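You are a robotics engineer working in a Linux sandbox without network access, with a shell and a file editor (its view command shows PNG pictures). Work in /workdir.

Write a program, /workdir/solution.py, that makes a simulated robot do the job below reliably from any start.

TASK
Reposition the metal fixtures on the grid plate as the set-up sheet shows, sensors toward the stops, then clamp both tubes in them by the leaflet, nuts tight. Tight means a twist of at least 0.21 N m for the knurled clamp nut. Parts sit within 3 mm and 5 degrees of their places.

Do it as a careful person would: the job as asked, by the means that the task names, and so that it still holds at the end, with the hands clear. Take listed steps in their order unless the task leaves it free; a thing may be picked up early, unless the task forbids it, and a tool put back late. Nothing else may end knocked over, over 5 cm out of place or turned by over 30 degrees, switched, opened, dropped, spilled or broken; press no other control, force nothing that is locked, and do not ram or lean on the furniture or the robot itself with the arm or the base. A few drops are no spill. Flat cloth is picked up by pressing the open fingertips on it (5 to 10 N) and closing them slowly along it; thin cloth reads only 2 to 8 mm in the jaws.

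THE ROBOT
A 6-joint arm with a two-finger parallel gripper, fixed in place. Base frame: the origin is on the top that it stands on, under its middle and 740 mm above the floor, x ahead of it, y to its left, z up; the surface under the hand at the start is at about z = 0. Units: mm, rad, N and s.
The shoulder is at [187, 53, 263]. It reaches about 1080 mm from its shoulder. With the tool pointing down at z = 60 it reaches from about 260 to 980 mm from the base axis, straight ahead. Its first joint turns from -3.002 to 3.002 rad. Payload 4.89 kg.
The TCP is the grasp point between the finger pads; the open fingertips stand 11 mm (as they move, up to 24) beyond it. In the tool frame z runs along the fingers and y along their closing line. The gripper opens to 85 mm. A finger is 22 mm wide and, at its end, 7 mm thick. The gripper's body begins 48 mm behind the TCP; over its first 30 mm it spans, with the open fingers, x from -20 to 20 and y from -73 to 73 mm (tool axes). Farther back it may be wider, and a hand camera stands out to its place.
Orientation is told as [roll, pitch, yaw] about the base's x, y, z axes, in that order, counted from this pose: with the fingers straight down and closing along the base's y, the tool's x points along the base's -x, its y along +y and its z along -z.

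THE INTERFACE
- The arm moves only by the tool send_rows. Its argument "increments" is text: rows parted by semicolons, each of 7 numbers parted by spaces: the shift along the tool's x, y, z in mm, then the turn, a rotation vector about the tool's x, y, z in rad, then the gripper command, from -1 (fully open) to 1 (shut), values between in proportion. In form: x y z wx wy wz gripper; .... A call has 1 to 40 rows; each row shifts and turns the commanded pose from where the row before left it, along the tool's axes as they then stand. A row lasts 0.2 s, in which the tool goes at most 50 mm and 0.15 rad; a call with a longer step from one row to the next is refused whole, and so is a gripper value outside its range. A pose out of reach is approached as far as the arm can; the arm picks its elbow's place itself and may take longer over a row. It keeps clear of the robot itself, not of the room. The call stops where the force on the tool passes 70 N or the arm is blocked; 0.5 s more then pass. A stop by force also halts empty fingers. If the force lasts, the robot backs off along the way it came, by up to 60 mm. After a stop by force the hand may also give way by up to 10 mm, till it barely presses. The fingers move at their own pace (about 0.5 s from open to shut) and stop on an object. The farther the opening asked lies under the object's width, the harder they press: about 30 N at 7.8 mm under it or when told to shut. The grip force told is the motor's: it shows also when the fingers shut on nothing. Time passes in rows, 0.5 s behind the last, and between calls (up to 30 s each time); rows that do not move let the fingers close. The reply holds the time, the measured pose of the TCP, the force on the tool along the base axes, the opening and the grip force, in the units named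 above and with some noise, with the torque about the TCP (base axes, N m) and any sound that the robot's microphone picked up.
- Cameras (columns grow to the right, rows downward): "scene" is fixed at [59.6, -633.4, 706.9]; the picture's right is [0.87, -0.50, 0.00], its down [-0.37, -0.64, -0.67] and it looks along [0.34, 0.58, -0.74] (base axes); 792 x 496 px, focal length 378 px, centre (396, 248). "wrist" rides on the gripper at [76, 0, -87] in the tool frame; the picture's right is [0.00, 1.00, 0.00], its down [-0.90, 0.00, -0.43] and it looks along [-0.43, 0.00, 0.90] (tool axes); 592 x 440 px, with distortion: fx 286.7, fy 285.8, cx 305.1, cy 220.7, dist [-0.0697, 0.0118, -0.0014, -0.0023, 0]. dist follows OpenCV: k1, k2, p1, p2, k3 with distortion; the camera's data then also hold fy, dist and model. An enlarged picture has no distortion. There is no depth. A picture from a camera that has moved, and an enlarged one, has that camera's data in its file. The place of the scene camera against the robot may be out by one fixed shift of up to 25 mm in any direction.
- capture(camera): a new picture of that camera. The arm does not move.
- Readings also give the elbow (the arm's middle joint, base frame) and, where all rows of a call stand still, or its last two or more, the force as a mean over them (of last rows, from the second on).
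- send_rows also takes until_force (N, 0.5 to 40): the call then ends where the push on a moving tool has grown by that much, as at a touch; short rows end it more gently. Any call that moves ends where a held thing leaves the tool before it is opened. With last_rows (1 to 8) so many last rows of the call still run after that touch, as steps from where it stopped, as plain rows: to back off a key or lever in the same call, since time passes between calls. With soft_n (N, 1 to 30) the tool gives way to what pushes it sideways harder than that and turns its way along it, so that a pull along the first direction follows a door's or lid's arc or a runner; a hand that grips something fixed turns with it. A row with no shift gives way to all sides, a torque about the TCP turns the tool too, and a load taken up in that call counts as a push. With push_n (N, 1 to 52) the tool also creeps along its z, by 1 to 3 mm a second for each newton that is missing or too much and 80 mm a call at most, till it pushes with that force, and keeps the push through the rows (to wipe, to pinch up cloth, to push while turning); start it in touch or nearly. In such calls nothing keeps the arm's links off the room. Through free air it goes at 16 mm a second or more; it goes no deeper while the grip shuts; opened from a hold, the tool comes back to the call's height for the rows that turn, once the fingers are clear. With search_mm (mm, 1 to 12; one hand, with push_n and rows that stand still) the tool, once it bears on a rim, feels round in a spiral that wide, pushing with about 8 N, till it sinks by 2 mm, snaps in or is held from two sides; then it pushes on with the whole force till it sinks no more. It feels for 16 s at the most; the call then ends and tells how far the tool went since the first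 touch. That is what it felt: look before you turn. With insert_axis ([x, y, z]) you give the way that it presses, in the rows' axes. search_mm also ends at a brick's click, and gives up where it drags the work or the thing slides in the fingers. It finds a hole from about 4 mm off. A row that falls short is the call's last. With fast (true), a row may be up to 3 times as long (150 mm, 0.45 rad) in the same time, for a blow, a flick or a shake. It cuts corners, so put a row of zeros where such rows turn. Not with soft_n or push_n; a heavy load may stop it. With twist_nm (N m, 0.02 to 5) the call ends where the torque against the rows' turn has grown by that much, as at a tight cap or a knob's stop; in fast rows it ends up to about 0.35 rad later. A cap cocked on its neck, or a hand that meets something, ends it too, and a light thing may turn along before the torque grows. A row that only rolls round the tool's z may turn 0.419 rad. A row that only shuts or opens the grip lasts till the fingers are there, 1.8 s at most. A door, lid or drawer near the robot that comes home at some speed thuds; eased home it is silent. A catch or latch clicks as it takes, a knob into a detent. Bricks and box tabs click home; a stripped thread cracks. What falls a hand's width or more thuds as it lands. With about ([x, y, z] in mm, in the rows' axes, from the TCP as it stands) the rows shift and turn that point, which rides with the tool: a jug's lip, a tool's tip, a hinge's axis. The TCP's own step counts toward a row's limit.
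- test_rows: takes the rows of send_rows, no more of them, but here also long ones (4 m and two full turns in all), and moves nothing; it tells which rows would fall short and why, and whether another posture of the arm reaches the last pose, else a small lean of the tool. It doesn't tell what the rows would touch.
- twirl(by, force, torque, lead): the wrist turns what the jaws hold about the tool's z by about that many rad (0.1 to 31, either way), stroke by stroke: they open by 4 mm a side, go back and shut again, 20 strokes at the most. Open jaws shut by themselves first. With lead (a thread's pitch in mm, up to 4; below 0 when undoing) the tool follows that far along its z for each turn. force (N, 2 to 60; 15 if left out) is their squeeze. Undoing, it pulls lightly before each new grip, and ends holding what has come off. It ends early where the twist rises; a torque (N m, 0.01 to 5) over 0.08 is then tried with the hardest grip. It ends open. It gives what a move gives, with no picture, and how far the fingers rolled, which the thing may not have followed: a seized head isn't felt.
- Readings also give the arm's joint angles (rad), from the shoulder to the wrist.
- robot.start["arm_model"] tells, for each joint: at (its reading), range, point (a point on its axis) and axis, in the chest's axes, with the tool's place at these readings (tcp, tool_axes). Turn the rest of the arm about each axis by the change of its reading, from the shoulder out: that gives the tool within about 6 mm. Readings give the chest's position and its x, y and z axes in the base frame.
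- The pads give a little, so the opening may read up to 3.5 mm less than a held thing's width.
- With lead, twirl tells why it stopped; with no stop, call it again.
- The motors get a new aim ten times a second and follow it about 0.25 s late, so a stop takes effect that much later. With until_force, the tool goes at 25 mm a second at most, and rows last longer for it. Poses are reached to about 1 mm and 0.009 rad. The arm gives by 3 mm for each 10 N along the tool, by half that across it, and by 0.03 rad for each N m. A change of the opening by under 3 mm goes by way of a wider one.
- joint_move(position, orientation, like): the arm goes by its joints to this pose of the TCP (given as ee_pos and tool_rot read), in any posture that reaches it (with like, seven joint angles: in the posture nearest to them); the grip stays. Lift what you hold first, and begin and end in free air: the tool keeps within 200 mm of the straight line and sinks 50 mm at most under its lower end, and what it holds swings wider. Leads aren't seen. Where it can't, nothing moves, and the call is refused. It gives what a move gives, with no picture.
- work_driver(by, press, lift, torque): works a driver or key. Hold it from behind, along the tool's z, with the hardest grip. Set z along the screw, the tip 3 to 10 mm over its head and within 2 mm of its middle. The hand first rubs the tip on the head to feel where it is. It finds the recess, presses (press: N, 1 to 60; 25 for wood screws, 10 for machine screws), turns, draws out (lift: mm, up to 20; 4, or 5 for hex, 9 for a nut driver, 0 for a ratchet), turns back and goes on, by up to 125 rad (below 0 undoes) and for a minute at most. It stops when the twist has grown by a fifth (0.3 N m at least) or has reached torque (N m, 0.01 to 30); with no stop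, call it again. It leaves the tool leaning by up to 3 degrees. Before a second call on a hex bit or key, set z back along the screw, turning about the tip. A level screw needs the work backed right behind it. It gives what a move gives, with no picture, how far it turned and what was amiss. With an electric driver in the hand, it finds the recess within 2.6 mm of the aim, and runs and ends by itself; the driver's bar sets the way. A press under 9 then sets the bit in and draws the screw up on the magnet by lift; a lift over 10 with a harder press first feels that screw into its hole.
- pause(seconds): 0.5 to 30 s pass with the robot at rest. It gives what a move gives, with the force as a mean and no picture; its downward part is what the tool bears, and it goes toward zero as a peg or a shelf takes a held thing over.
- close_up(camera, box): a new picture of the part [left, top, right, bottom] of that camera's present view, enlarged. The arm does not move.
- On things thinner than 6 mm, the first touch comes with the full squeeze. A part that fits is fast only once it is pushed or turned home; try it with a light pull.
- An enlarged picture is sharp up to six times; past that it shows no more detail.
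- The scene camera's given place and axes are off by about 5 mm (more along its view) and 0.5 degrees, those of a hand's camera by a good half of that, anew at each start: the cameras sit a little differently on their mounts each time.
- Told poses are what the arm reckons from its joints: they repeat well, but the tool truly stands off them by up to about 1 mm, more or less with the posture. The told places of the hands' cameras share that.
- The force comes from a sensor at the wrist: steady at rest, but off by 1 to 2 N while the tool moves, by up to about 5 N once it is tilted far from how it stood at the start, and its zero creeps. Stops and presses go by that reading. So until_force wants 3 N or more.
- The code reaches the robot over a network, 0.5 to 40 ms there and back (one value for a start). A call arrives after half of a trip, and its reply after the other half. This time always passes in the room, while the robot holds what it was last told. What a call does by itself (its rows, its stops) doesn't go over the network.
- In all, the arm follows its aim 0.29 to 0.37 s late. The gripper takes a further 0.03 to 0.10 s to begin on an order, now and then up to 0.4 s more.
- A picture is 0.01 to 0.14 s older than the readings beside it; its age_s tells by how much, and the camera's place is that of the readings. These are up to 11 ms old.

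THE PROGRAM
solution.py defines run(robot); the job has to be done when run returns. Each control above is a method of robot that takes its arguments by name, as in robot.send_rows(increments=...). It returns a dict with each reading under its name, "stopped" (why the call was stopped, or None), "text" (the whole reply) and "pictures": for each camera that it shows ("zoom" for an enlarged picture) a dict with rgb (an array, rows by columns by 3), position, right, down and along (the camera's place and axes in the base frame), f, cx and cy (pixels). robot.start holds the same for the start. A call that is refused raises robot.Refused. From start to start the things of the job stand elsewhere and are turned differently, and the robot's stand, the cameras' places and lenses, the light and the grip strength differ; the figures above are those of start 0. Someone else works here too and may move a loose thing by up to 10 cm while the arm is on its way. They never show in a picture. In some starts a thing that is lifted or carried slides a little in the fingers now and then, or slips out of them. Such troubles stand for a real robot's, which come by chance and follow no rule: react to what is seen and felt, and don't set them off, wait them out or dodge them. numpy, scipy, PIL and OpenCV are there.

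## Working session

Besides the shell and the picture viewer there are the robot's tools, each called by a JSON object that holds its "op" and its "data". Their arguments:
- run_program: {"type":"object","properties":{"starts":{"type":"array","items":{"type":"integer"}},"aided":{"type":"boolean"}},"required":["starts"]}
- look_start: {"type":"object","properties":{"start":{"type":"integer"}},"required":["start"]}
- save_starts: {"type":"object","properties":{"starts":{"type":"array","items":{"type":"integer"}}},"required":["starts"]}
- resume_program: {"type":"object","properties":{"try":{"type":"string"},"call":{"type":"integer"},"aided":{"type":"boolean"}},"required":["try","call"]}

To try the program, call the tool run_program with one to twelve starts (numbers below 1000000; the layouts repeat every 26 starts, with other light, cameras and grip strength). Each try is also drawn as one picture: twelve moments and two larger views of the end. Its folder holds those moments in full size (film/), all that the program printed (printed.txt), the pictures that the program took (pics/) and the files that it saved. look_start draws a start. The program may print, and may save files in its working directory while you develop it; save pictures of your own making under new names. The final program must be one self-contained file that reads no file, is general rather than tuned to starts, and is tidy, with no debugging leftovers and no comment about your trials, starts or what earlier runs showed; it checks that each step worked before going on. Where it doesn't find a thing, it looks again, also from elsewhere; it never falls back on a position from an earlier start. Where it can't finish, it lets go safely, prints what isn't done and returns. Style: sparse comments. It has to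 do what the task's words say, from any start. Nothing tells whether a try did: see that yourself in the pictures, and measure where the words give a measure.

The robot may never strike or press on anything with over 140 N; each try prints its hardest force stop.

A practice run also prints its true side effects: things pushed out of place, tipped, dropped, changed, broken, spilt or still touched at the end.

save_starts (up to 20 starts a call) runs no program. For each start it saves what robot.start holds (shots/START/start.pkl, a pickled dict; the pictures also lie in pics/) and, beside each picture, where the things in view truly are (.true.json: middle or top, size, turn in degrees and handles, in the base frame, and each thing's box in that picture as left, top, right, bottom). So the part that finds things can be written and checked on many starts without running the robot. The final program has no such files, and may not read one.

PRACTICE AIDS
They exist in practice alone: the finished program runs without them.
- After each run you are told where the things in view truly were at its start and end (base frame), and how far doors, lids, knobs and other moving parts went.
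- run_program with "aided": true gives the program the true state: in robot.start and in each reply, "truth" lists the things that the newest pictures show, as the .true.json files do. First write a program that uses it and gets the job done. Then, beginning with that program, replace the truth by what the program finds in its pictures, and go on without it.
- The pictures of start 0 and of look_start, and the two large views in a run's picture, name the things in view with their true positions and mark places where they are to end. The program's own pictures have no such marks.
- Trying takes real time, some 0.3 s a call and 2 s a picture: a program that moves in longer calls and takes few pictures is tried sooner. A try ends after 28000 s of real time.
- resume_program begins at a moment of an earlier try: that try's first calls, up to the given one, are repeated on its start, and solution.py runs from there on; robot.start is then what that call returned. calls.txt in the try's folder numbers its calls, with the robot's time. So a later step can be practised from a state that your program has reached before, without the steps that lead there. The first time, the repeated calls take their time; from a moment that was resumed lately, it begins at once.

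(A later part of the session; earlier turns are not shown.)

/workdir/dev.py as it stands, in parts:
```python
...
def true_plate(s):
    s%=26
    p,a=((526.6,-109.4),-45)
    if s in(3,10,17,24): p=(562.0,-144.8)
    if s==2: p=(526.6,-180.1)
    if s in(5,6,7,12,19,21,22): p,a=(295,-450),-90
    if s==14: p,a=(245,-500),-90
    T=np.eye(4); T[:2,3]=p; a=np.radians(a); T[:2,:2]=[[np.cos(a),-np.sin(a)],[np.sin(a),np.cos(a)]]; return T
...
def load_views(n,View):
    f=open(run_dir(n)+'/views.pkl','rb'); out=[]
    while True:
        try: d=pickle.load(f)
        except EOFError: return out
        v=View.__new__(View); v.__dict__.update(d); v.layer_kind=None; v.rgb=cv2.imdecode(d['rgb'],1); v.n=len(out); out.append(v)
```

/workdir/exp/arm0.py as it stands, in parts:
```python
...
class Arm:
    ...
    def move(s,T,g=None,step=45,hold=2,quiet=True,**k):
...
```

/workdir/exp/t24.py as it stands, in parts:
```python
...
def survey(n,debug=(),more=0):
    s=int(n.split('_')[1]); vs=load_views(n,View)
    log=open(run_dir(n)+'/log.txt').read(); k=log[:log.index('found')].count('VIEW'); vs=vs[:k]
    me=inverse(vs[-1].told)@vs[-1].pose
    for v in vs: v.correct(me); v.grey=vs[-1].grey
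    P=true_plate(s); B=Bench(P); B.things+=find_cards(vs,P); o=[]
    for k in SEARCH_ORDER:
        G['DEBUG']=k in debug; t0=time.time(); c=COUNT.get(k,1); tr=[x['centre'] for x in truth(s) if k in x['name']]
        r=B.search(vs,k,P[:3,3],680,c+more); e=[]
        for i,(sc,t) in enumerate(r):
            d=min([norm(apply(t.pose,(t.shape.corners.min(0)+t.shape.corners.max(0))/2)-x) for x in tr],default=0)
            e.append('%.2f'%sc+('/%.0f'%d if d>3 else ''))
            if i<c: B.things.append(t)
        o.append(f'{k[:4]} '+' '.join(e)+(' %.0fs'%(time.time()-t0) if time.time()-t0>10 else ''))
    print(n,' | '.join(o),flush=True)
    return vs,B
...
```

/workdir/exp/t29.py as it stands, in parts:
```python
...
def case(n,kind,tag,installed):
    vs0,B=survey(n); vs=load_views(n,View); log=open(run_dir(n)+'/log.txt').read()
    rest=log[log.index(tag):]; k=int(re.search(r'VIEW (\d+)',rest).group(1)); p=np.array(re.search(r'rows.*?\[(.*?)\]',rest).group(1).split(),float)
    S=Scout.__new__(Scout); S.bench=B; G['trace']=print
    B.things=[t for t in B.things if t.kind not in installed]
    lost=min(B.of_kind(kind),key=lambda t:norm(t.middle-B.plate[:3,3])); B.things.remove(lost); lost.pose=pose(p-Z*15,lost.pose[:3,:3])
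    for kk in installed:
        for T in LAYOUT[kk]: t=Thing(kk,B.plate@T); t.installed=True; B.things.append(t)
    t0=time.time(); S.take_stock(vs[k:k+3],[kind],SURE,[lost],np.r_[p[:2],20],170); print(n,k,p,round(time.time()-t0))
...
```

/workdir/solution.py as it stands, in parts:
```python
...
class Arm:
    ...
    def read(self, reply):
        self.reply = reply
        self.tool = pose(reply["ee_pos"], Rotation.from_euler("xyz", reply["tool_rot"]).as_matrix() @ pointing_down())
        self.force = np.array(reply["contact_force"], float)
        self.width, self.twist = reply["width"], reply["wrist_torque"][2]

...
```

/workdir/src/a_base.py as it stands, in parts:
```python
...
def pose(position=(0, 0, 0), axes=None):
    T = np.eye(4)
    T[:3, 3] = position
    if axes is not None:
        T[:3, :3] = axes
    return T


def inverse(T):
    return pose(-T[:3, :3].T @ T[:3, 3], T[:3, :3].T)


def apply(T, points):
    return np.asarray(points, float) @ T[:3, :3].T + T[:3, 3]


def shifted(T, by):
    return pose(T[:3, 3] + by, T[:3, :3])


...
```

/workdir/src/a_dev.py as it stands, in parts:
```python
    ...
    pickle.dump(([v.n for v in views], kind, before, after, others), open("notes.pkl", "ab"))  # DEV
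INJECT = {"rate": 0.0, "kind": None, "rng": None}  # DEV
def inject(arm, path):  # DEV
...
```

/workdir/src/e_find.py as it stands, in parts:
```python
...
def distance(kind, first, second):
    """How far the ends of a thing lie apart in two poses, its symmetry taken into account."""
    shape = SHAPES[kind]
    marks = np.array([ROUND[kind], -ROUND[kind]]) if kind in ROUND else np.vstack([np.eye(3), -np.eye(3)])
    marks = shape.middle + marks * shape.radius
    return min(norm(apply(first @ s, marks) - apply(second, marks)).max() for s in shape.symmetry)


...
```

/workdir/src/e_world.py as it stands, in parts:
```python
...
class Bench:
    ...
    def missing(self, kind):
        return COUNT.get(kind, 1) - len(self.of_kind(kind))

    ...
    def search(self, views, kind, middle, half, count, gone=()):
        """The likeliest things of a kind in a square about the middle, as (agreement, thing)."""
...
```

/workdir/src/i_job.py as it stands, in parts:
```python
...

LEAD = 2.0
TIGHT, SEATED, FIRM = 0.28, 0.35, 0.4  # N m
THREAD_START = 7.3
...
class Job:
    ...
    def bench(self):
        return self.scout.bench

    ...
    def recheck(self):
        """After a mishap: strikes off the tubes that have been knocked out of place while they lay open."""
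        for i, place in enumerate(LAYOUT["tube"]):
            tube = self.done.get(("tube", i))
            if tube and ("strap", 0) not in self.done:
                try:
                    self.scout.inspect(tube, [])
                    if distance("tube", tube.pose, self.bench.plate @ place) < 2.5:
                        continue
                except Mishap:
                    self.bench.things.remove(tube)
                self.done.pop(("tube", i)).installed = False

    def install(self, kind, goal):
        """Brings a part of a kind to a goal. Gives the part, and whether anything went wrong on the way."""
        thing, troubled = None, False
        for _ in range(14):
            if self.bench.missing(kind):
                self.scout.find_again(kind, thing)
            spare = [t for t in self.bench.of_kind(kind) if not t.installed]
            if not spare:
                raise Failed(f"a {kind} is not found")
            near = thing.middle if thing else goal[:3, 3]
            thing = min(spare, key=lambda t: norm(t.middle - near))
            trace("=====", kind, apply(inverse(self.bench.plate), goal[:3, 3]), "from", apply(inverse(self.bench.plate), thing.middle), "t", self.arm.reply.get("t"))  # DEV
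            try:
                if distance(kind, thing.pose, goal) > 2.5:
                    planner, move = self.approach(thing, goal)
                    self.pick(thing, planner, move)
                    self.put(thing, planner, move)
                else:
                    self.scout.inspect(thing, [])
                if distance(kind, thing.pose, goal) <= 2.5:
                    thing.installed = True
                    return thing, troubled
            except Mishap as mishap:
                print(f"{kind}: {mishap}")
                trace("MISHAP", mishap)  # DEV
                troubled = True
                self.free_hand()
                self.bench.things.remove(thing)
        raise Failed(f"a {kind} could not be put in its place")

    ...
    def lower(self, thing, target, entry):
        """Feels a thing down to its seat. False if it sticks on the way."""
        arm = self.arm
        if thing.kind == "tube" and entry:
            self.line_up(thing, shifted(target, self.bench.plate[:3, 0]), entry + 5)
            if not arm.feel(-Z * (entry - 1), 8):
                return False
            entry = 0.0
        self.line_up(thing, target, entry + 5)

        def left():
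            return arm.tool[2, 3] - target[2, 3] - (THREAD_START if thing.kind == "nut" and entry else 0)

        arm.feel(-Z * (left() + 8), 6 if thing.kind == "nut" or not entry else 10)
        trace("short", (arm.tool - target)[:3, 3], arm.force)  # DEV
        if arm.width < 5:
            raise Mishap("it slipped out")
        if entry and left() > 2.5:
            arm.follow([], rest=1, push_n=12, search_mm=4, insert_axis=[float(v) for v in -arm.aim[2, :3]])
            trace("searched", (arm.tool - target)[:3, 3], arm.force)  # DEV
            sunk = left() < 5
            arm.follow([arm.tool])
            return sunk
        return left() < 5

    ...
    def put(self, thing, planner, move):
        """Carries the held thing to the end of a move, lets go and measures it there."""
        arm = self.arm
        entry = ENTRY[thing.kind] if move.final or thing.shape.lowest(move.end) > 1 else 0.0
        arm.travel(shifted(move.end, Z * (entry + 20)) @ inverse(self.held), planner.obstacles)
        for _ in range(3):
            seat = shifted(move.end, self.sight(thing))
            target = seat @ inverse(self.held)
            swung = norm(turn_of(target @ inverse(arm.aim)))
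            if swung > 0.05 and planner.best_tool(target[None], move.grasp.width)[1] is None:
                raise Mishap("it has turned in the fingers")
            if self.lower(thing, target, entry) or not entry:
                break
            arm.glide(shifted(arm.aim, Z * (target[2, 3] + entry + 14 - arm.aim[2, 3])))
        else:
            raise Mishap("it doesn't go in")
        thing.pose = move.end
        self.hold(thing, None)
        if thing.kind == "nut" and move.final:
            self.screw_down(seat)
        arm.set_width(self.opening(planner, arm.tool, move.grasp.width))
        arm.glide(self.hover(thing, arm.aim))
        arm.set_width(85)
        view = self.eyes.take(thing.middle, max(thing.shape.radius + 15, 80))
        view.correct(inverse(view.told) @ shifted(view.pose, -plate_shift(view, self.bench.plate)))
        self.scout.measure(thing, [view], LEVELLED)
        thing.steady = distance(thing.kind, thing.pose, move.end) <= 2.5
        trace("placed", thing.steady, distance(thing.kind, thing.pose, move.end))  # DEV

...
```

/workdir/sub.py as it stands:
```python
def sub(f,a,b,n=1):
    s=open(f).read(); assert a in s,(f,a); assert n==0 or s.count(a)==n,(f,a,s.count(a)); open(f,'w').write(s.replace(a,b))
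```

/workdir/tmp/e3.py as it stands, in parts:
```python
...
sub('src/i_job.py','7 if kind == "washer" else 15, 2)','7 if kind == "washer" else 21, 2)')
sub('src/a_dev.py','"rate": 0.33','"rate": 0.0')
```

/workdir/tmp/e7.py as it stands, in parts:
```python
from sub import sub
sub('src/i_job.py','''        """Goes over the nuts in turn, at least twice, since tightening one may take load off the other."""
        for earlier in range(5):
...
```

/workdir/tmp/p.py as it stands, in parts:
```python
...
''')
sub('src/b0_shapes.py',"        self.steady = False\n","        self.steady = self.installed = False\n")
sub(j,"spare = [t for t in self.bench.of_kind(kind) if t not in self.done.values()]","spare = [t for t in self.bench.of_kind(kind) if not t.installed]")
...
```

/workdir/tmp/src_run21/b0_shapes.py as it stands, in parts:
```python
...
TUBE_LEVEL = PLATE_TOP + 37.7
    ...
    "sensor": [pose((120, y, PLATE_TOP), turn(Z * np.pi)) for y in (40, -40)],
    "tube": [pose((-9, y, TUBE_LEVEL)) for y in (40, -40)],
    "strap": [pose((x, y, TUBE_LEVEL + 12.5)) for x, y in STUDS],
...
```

View /workdir/tmp/a.png

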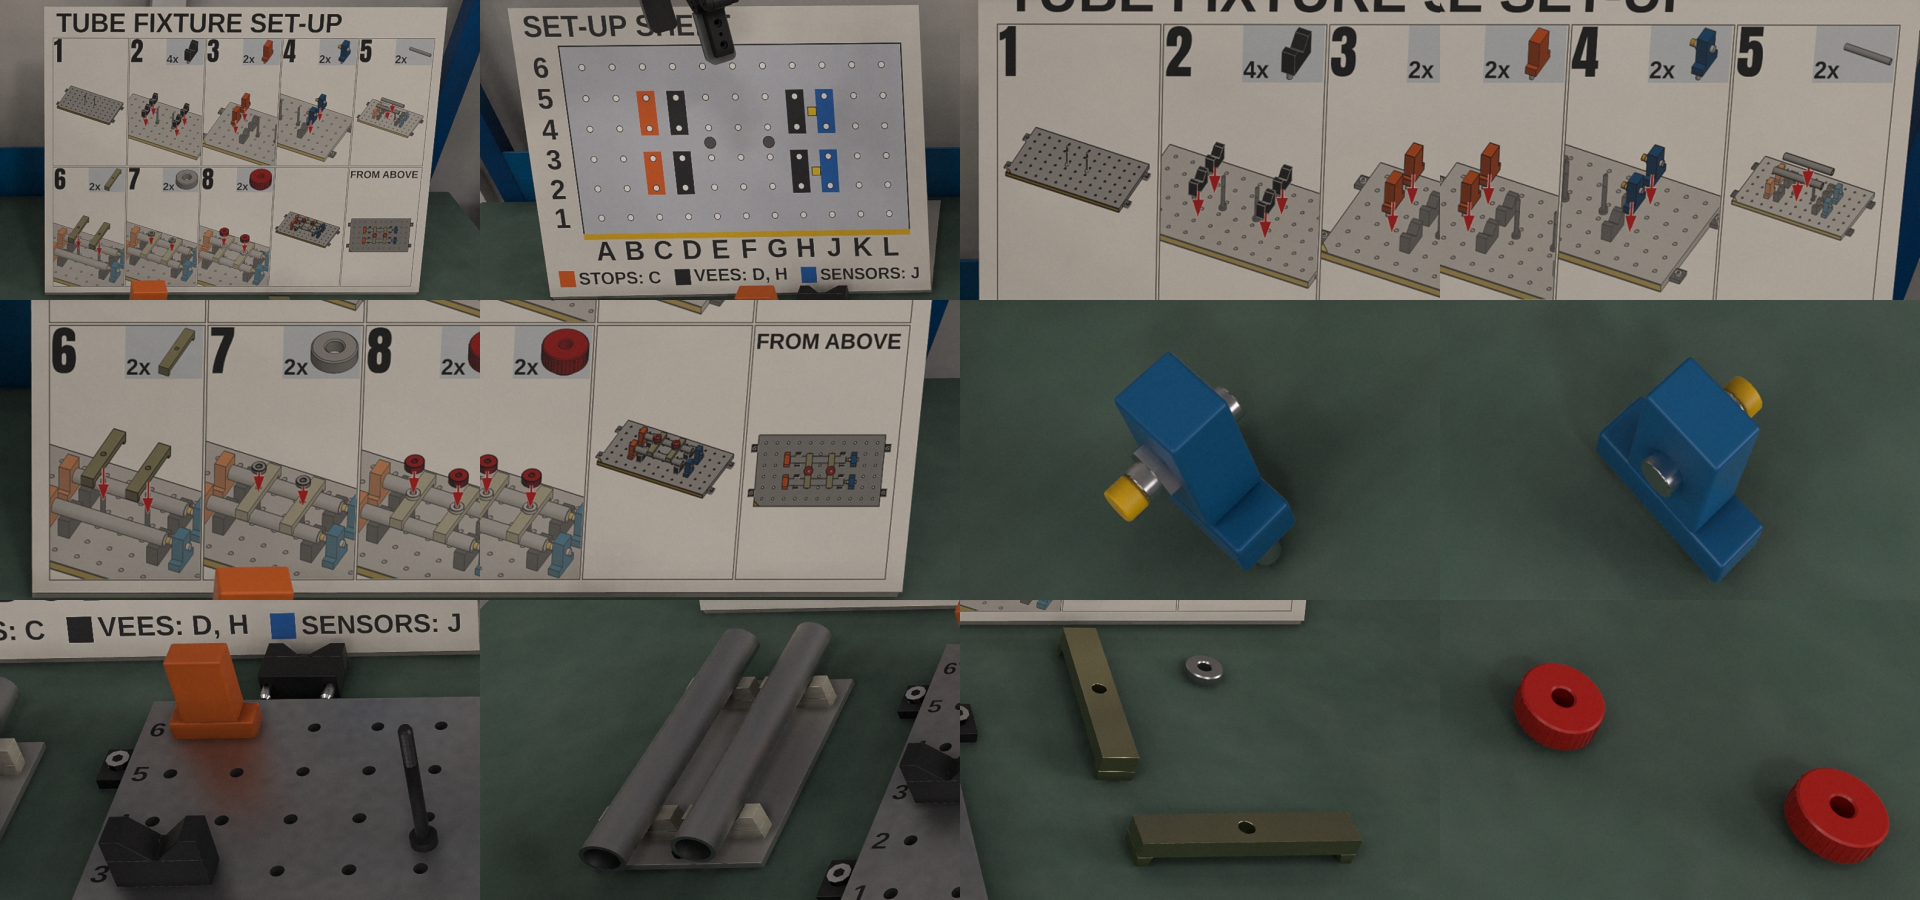

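```bash
cd /workdir && cat > exp/t30.py <<'E'
from exp.notes import *
import re
o=[]
for f in sorted(glob.glob('runs/'+sys.argv[1]+'_*')):
    n=f[5:].replace('start',''); s=int(n.split('_')[1]); vs=load_views(n,View); P=inverse(true_plate(s)); short=None
    for l in open(f+'/log.txt'):
        if ' short ' in l or ' slid ' in l: short=np.array(re.search(r'\[(.*?)\]',l).group(1).split(),float)
        if ' measure ' in l: m=l
        if 'placed True' in l and 'measure tube' in m:
            a=re.findall(r'\[(.*?)\]',m); v=vs[int(a[0])]; d=np.array(a[1].split(),float)
            c=[apply(P,t['centre']) for t in v.truth if 'tube' in t['name'] and abs(t['centre'][2]-55.5)<1.1]
            if c:
                p=min(c,key=lambda p:abs(p[1]-apply(P,v.tool[:3,3])[1])); o.append((p[0]+9,(P[:3,:3]@short)[0],(P[:3,:3]@d)[0]))
o=np.array(o); print(len(o),'mean',o.mean(0),'sd',o.std(0),'resid',(o[:,:1]-o[:,1:]).std(0),(o[:,1]-o[:,2]).std()); print(o[np.argsort(-o[:,0])[:6]].T, o.min(0))
E
./py exp/t30.py '02[0-3]'
```

```text
37 mean [0.47 0.19 0.3 ] sd [0.68 0.42 0.59] resid [0.52 0.36] 0.4276511300864217
[[2.07 2.07 1.36 1.22 1.22 1.22]
 [0.23 0.85 0.59 0.84 0.27 0.74]
 [1.56 1.29 1.07 0.81 0.37 0.81]] [-0.9  -0.85 -1.02]
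```

```bash
cd /workdir && cat > tmp/e9.py <<'E'
from sub import sub
sub('src/b0_shapes.py','pose((-9, y, TUBE_LEVEL))','pose((-9.5, y, TUBE_LEVEL))')
sub('src/i_job.py','shifted(target, self.bench.plate[:3, 0]), entry + 5)','shifted(target, 1.5 * self.bench.plate[:3, 0]), entry + 5)')
sub('src/i_job.py','''        for _ in range(14):
            if self.bench.missing(kind):''','''        for attempt in range(14):
            tolerance = AT_STOP if kind == "tube" and attempt < 4 else IN_PLACE
            if kind == "tube" and attempt < INJECT.get("relay", 0): tolerance = 0.01 if attempt == 0 or distance(kind, thing.pose, goal) < 2 else tolerance  # DEV
            if self.bench.missing(kind):''')
sub('src/i_job.py','if distance(kind, thing.pose, goal) > 2.5:','if distance(kind, thing.pose, goal) > tolerance:')
sub('src/i_job.py','if distance(kind, thing.pose, goal) <= 2.5:','if distance(kind, thing.pose, goal) <= tolerance:')
sub('src/i_job.py','self.bench.plate @ place) < 2.5:','self.bench.plate @ place) < IN_PLACE:')
sub('src/i_job.py','thing.pose, move.end) <= 2.5','thing.pose, move.end) <= IN_PLACE')
sub('src/i_job.py','LEAD = 2.0\n','IN_PLACE, AT_STOP = 2.5, 1.6\nLEAD = 2.0\n')
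sub('src/a_dev.py','"rate": 0.0,','"rate": 0.0, "relay": 2,')
E
./py tmp/e9.py && ./build
```

```text
1939 solution.py
```

{"op": "run_program", "data": {"starts": [21,23], "aided": true}}

```text
start 21: the program ran to its end; ended at 1011 s after 418 calls; force stops 0; side effects: none; picture: runs/032_start21/film.png
truly, at the start (base frame, mm): vee fixture middle [275.0, -270.0, 30.0], turned -180.0 degrees; vee fixture middle [275.0, -630.0, 30.0], turned -180.0 degrees; vee fixture middle [355.0, -270.0, 30.0], turned -180.0 degrees; vee fixture middle [355.0, -630.0, 30.0], turned -180.0 degrees; end stop middle [395.0, -270.0, 43.0], turned -180.0 degrees; end stop middle [395.0, -630.0, 43.0], turned -180.0 degrees; sensor post middle [75.0, -592.0, 38.0], turned 28.0 degrees; sensor post middle [112.0, -508.0, 38.0], turned 40.0 degrees; cut tube middle [315.0, -77.0, 31.0], turned 0.0 degrees; cut tube middle [321.0, -128.0, 31.0], turned 0.0 degrees; clamp strap middle [318.0, -868.0, 10.0], turned 0.0 degrees; thick washer middle [157.0, -843.0, 4.0], turned -2.0 degrees; clamp strap middle [389.0, -901.0, 10.0], turned 0.0 degrees; thick washer middle [150.0, -711.0, 4.0], turned -61.0 degrees; knurled clamp nut middle [312.0, -723.0, 10.0], turned -54.0 degrees; knurled clamp nut middle [224.0, -881.0, 10.0], turned 149.0 degrees
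truly, at the end (base frame, mm): vee fixture middle [255.0, -370.0, 30.0], turned -90.0 degrees; vee fixture middle [255.0, -530.0, 30.0], turned -90.0 degrees; vee fixture middle [335.0, -370.0, 30.0], turned 90.0 degrees; vee fixture middle [335.0, -530.0, 30.0], turned 90.0 degrees; end stop middle [335.0, -330.0, 43.0], turned -90.0 degrees; end stop middle [255.0, -330.0, 43.0], turned -90.0 degrees; sensor post middle [255.0, -565.0, 43.0], turned -90.0 degrees; sensor post middle [335.0, -565.0, 43.0], turned -90.0 degrees; cut tube middle [255.0, -440.0, 55.0], turned -90.0 degrees; cut tube middle [335.0, -441.0, 55.0], turned -90.0 degrees; clamp strap middle [295.0, -410.0, 70.0], turned 89.0 degrees; thick washer middle [295.0, -490.0, 84.0], turned 13.0 degrees; clamp strap middle [295.0, -490.0, 70.0], turned 90.0 degrees; knurled clamp nut middle [295.0, -410.0, 98.0], turned 168.0 degrees; knurled clamp nut middle [295.0, -490.0, 98.0], turned 48.0 degrees; leaflet middle [575.0, -655.0, 133.0], turned -89.0 degrees
The nuts bear 0.55 and 0.46 N m.

start 23: the program ran to its end; ended at 1045 s after 430 calls; force stops 0; side effects: none; picture: runs/032_start23/film.png
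truly, at the start (base frame, mm): vee fixture middle [385.0, 4.0, 30.0], turned -135.0 degrees; vee fixture middle [640.0, -251.0, 30.0], turned -135.0 degrees; vee fixture middle [442.0, 60.0, 30.0], turned -135.0 degrees; vee fixture middle [696.0, -194.0, 30.0], turned -135.0 degrees; end stop middle [470.0, 88.0, 43.0], turned -135.0 degrees; end stop middle [725.0, -166.0, 43.0], turned -135.0 degrees; sensor post middle [469.0, -267.0, 38.0], turned -177.0 degrees; sensor post middle [706.0, -540.0, 38.0], turned -110.0 degrees; cut tube middle [277.0, 168.0, 31.0], turned 45.0 degrees; cut tube middle [317.0, 136.0, 31.0], turned 45.0 degrees; clamp strap middle [759.0, -272.0, 10.0], turned -42.0 degrees; thick washer middle [469.0, -368.0, 4.0], turned -41.0 degrees; clamp strap middle [866.0, -309.0, 10.0], turned 18.0 degrees; thick washer middle [402.0, -317.0, 4.0], turned 95.0 degrees; knurled clamp nut middle [485.0, -510.0, 10.0], turned 164.0 degrees; knurled clamp nut middle [648.0, -428.0, 10.0], turned -103.0 degrees
truly, at the end (base frame, mm): vee fixture middle [442.0, -81.0, 30.0], turned -45.0 degrees; vee fixture middle [555.0, -195.0, 29.0], turned -45.0 degrees; vee fixture middle [499.0, -25.0, 30.0], turned 135.0 degrees; vee fixture middle [612.0, -138.0, 30.0], turned 135.0 degrees; end stop middle [470.0, 4.0, 43.0], turned -45.0 degrees; end stop middle [413.0, -53.0, 43.0], turned -45.0 degrees; sensor post middle [636.0, -163.0, 43.0], turned -45.0 degrees; sensor post middle [580.0, -219.0, 43.0], turned -45.0 degrees; cut tube middle [492.0, -131.0, 55.0], turned -45.0 degrees; cut tube middle [549.0, -75.0, 55.0], turned -45.0 degrees; clamp strap middle [499.0, -81.0, 70.0], turned -46.0 degrees; thick washer middle [556.0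, -138.0, 84.0], turned -12.0 degrees; clamp strap middle [556.0, -138.0, 70.0], turned 135.0 degrees; thick washer middle [499.0, -81.0, 84.0], turned 117.0 degrees; knurled clamp nut middle [555.0, -138.0, 98.0], turned 75.0 degrees; knurled clamp nut middle [499.0, -81.0, 98.0], turned 136.0 degrees
The nuts bear 0.45 and 0.43 N m.
```

```bash
cd /workdir && ./build final && wc -l solution.py && grep -nE "INJECT|trace\(|DEV" solution.py; awk 'length>120' solution.py | wc -l; python3 -c "import ast;ast.parse(open('solution.py').read())"; diff solution.py tmp/final_v1.py | head -80
```

```text
1888 solution.py
1888 solution.py
593:            longest = max(max(norm(s[:3, 3]) / 21, np.arccos(min(1, (np.trace(s) - 2) / 2)) / 0.07) for s in steps)
0
362c362
<     "tube": [pose((-9.5, y, TUBE_LEVEL)) for y in (40, -40)],
---
>     "tube": [pose((-9, y, TUBE_LEVEL)) for y in (40, -40)],
1558d1557
< IN_PLACE, AT_STOP = 2.5, 1.6
1602c1601
<                     if distance("tube", tube.pose, self.bench.plate @ place) < IN_PLACE:
---
>                     if distance("tube", tube.pose, self.bench.plate @ place) < 2.5:
1611,1612c1610
<         for attempt in range(14):
<             tolerance = AT_STOP if kind == "tube" and attempt < 4 else IN_PLACE
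---
>         for _ in range(14):
1621c1619
<                 if distance(kind, thing.pose, goal) > tolerance:
---
>                 if distance(kind, thing.pose, goal) > 2.5:
1627c1625
<                 if distance(kind, thing.pose, goal) <= tolerance:
---
>                 if distance(kind, thing.pose, goal) <= 2.5:
1779c1777
<             self.line_up(thing, shifted(target, 1.5 * self.bench.plate[:3, 0]), entry + 5)
---
>             self.line_up(thing, shifted(target, self.bench.plate[:3, 0]), entry + 5)
1873c1871
<         thing.steady = distance(thing.kind, thing.pose, move.end) <= IN_PLACE
---
>         thing.steady = distance(thing.kind, thing.pose, move.end) <= 2.5
```

```bash
cd /workdir; grep -nE "open\(|pickle|truth|imwrite|\.save\(" solution.py
```

```text
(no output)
```

```bash
cd /workdir && cp solution.py tmp/final_v2.py
```

```text
(no output)
```

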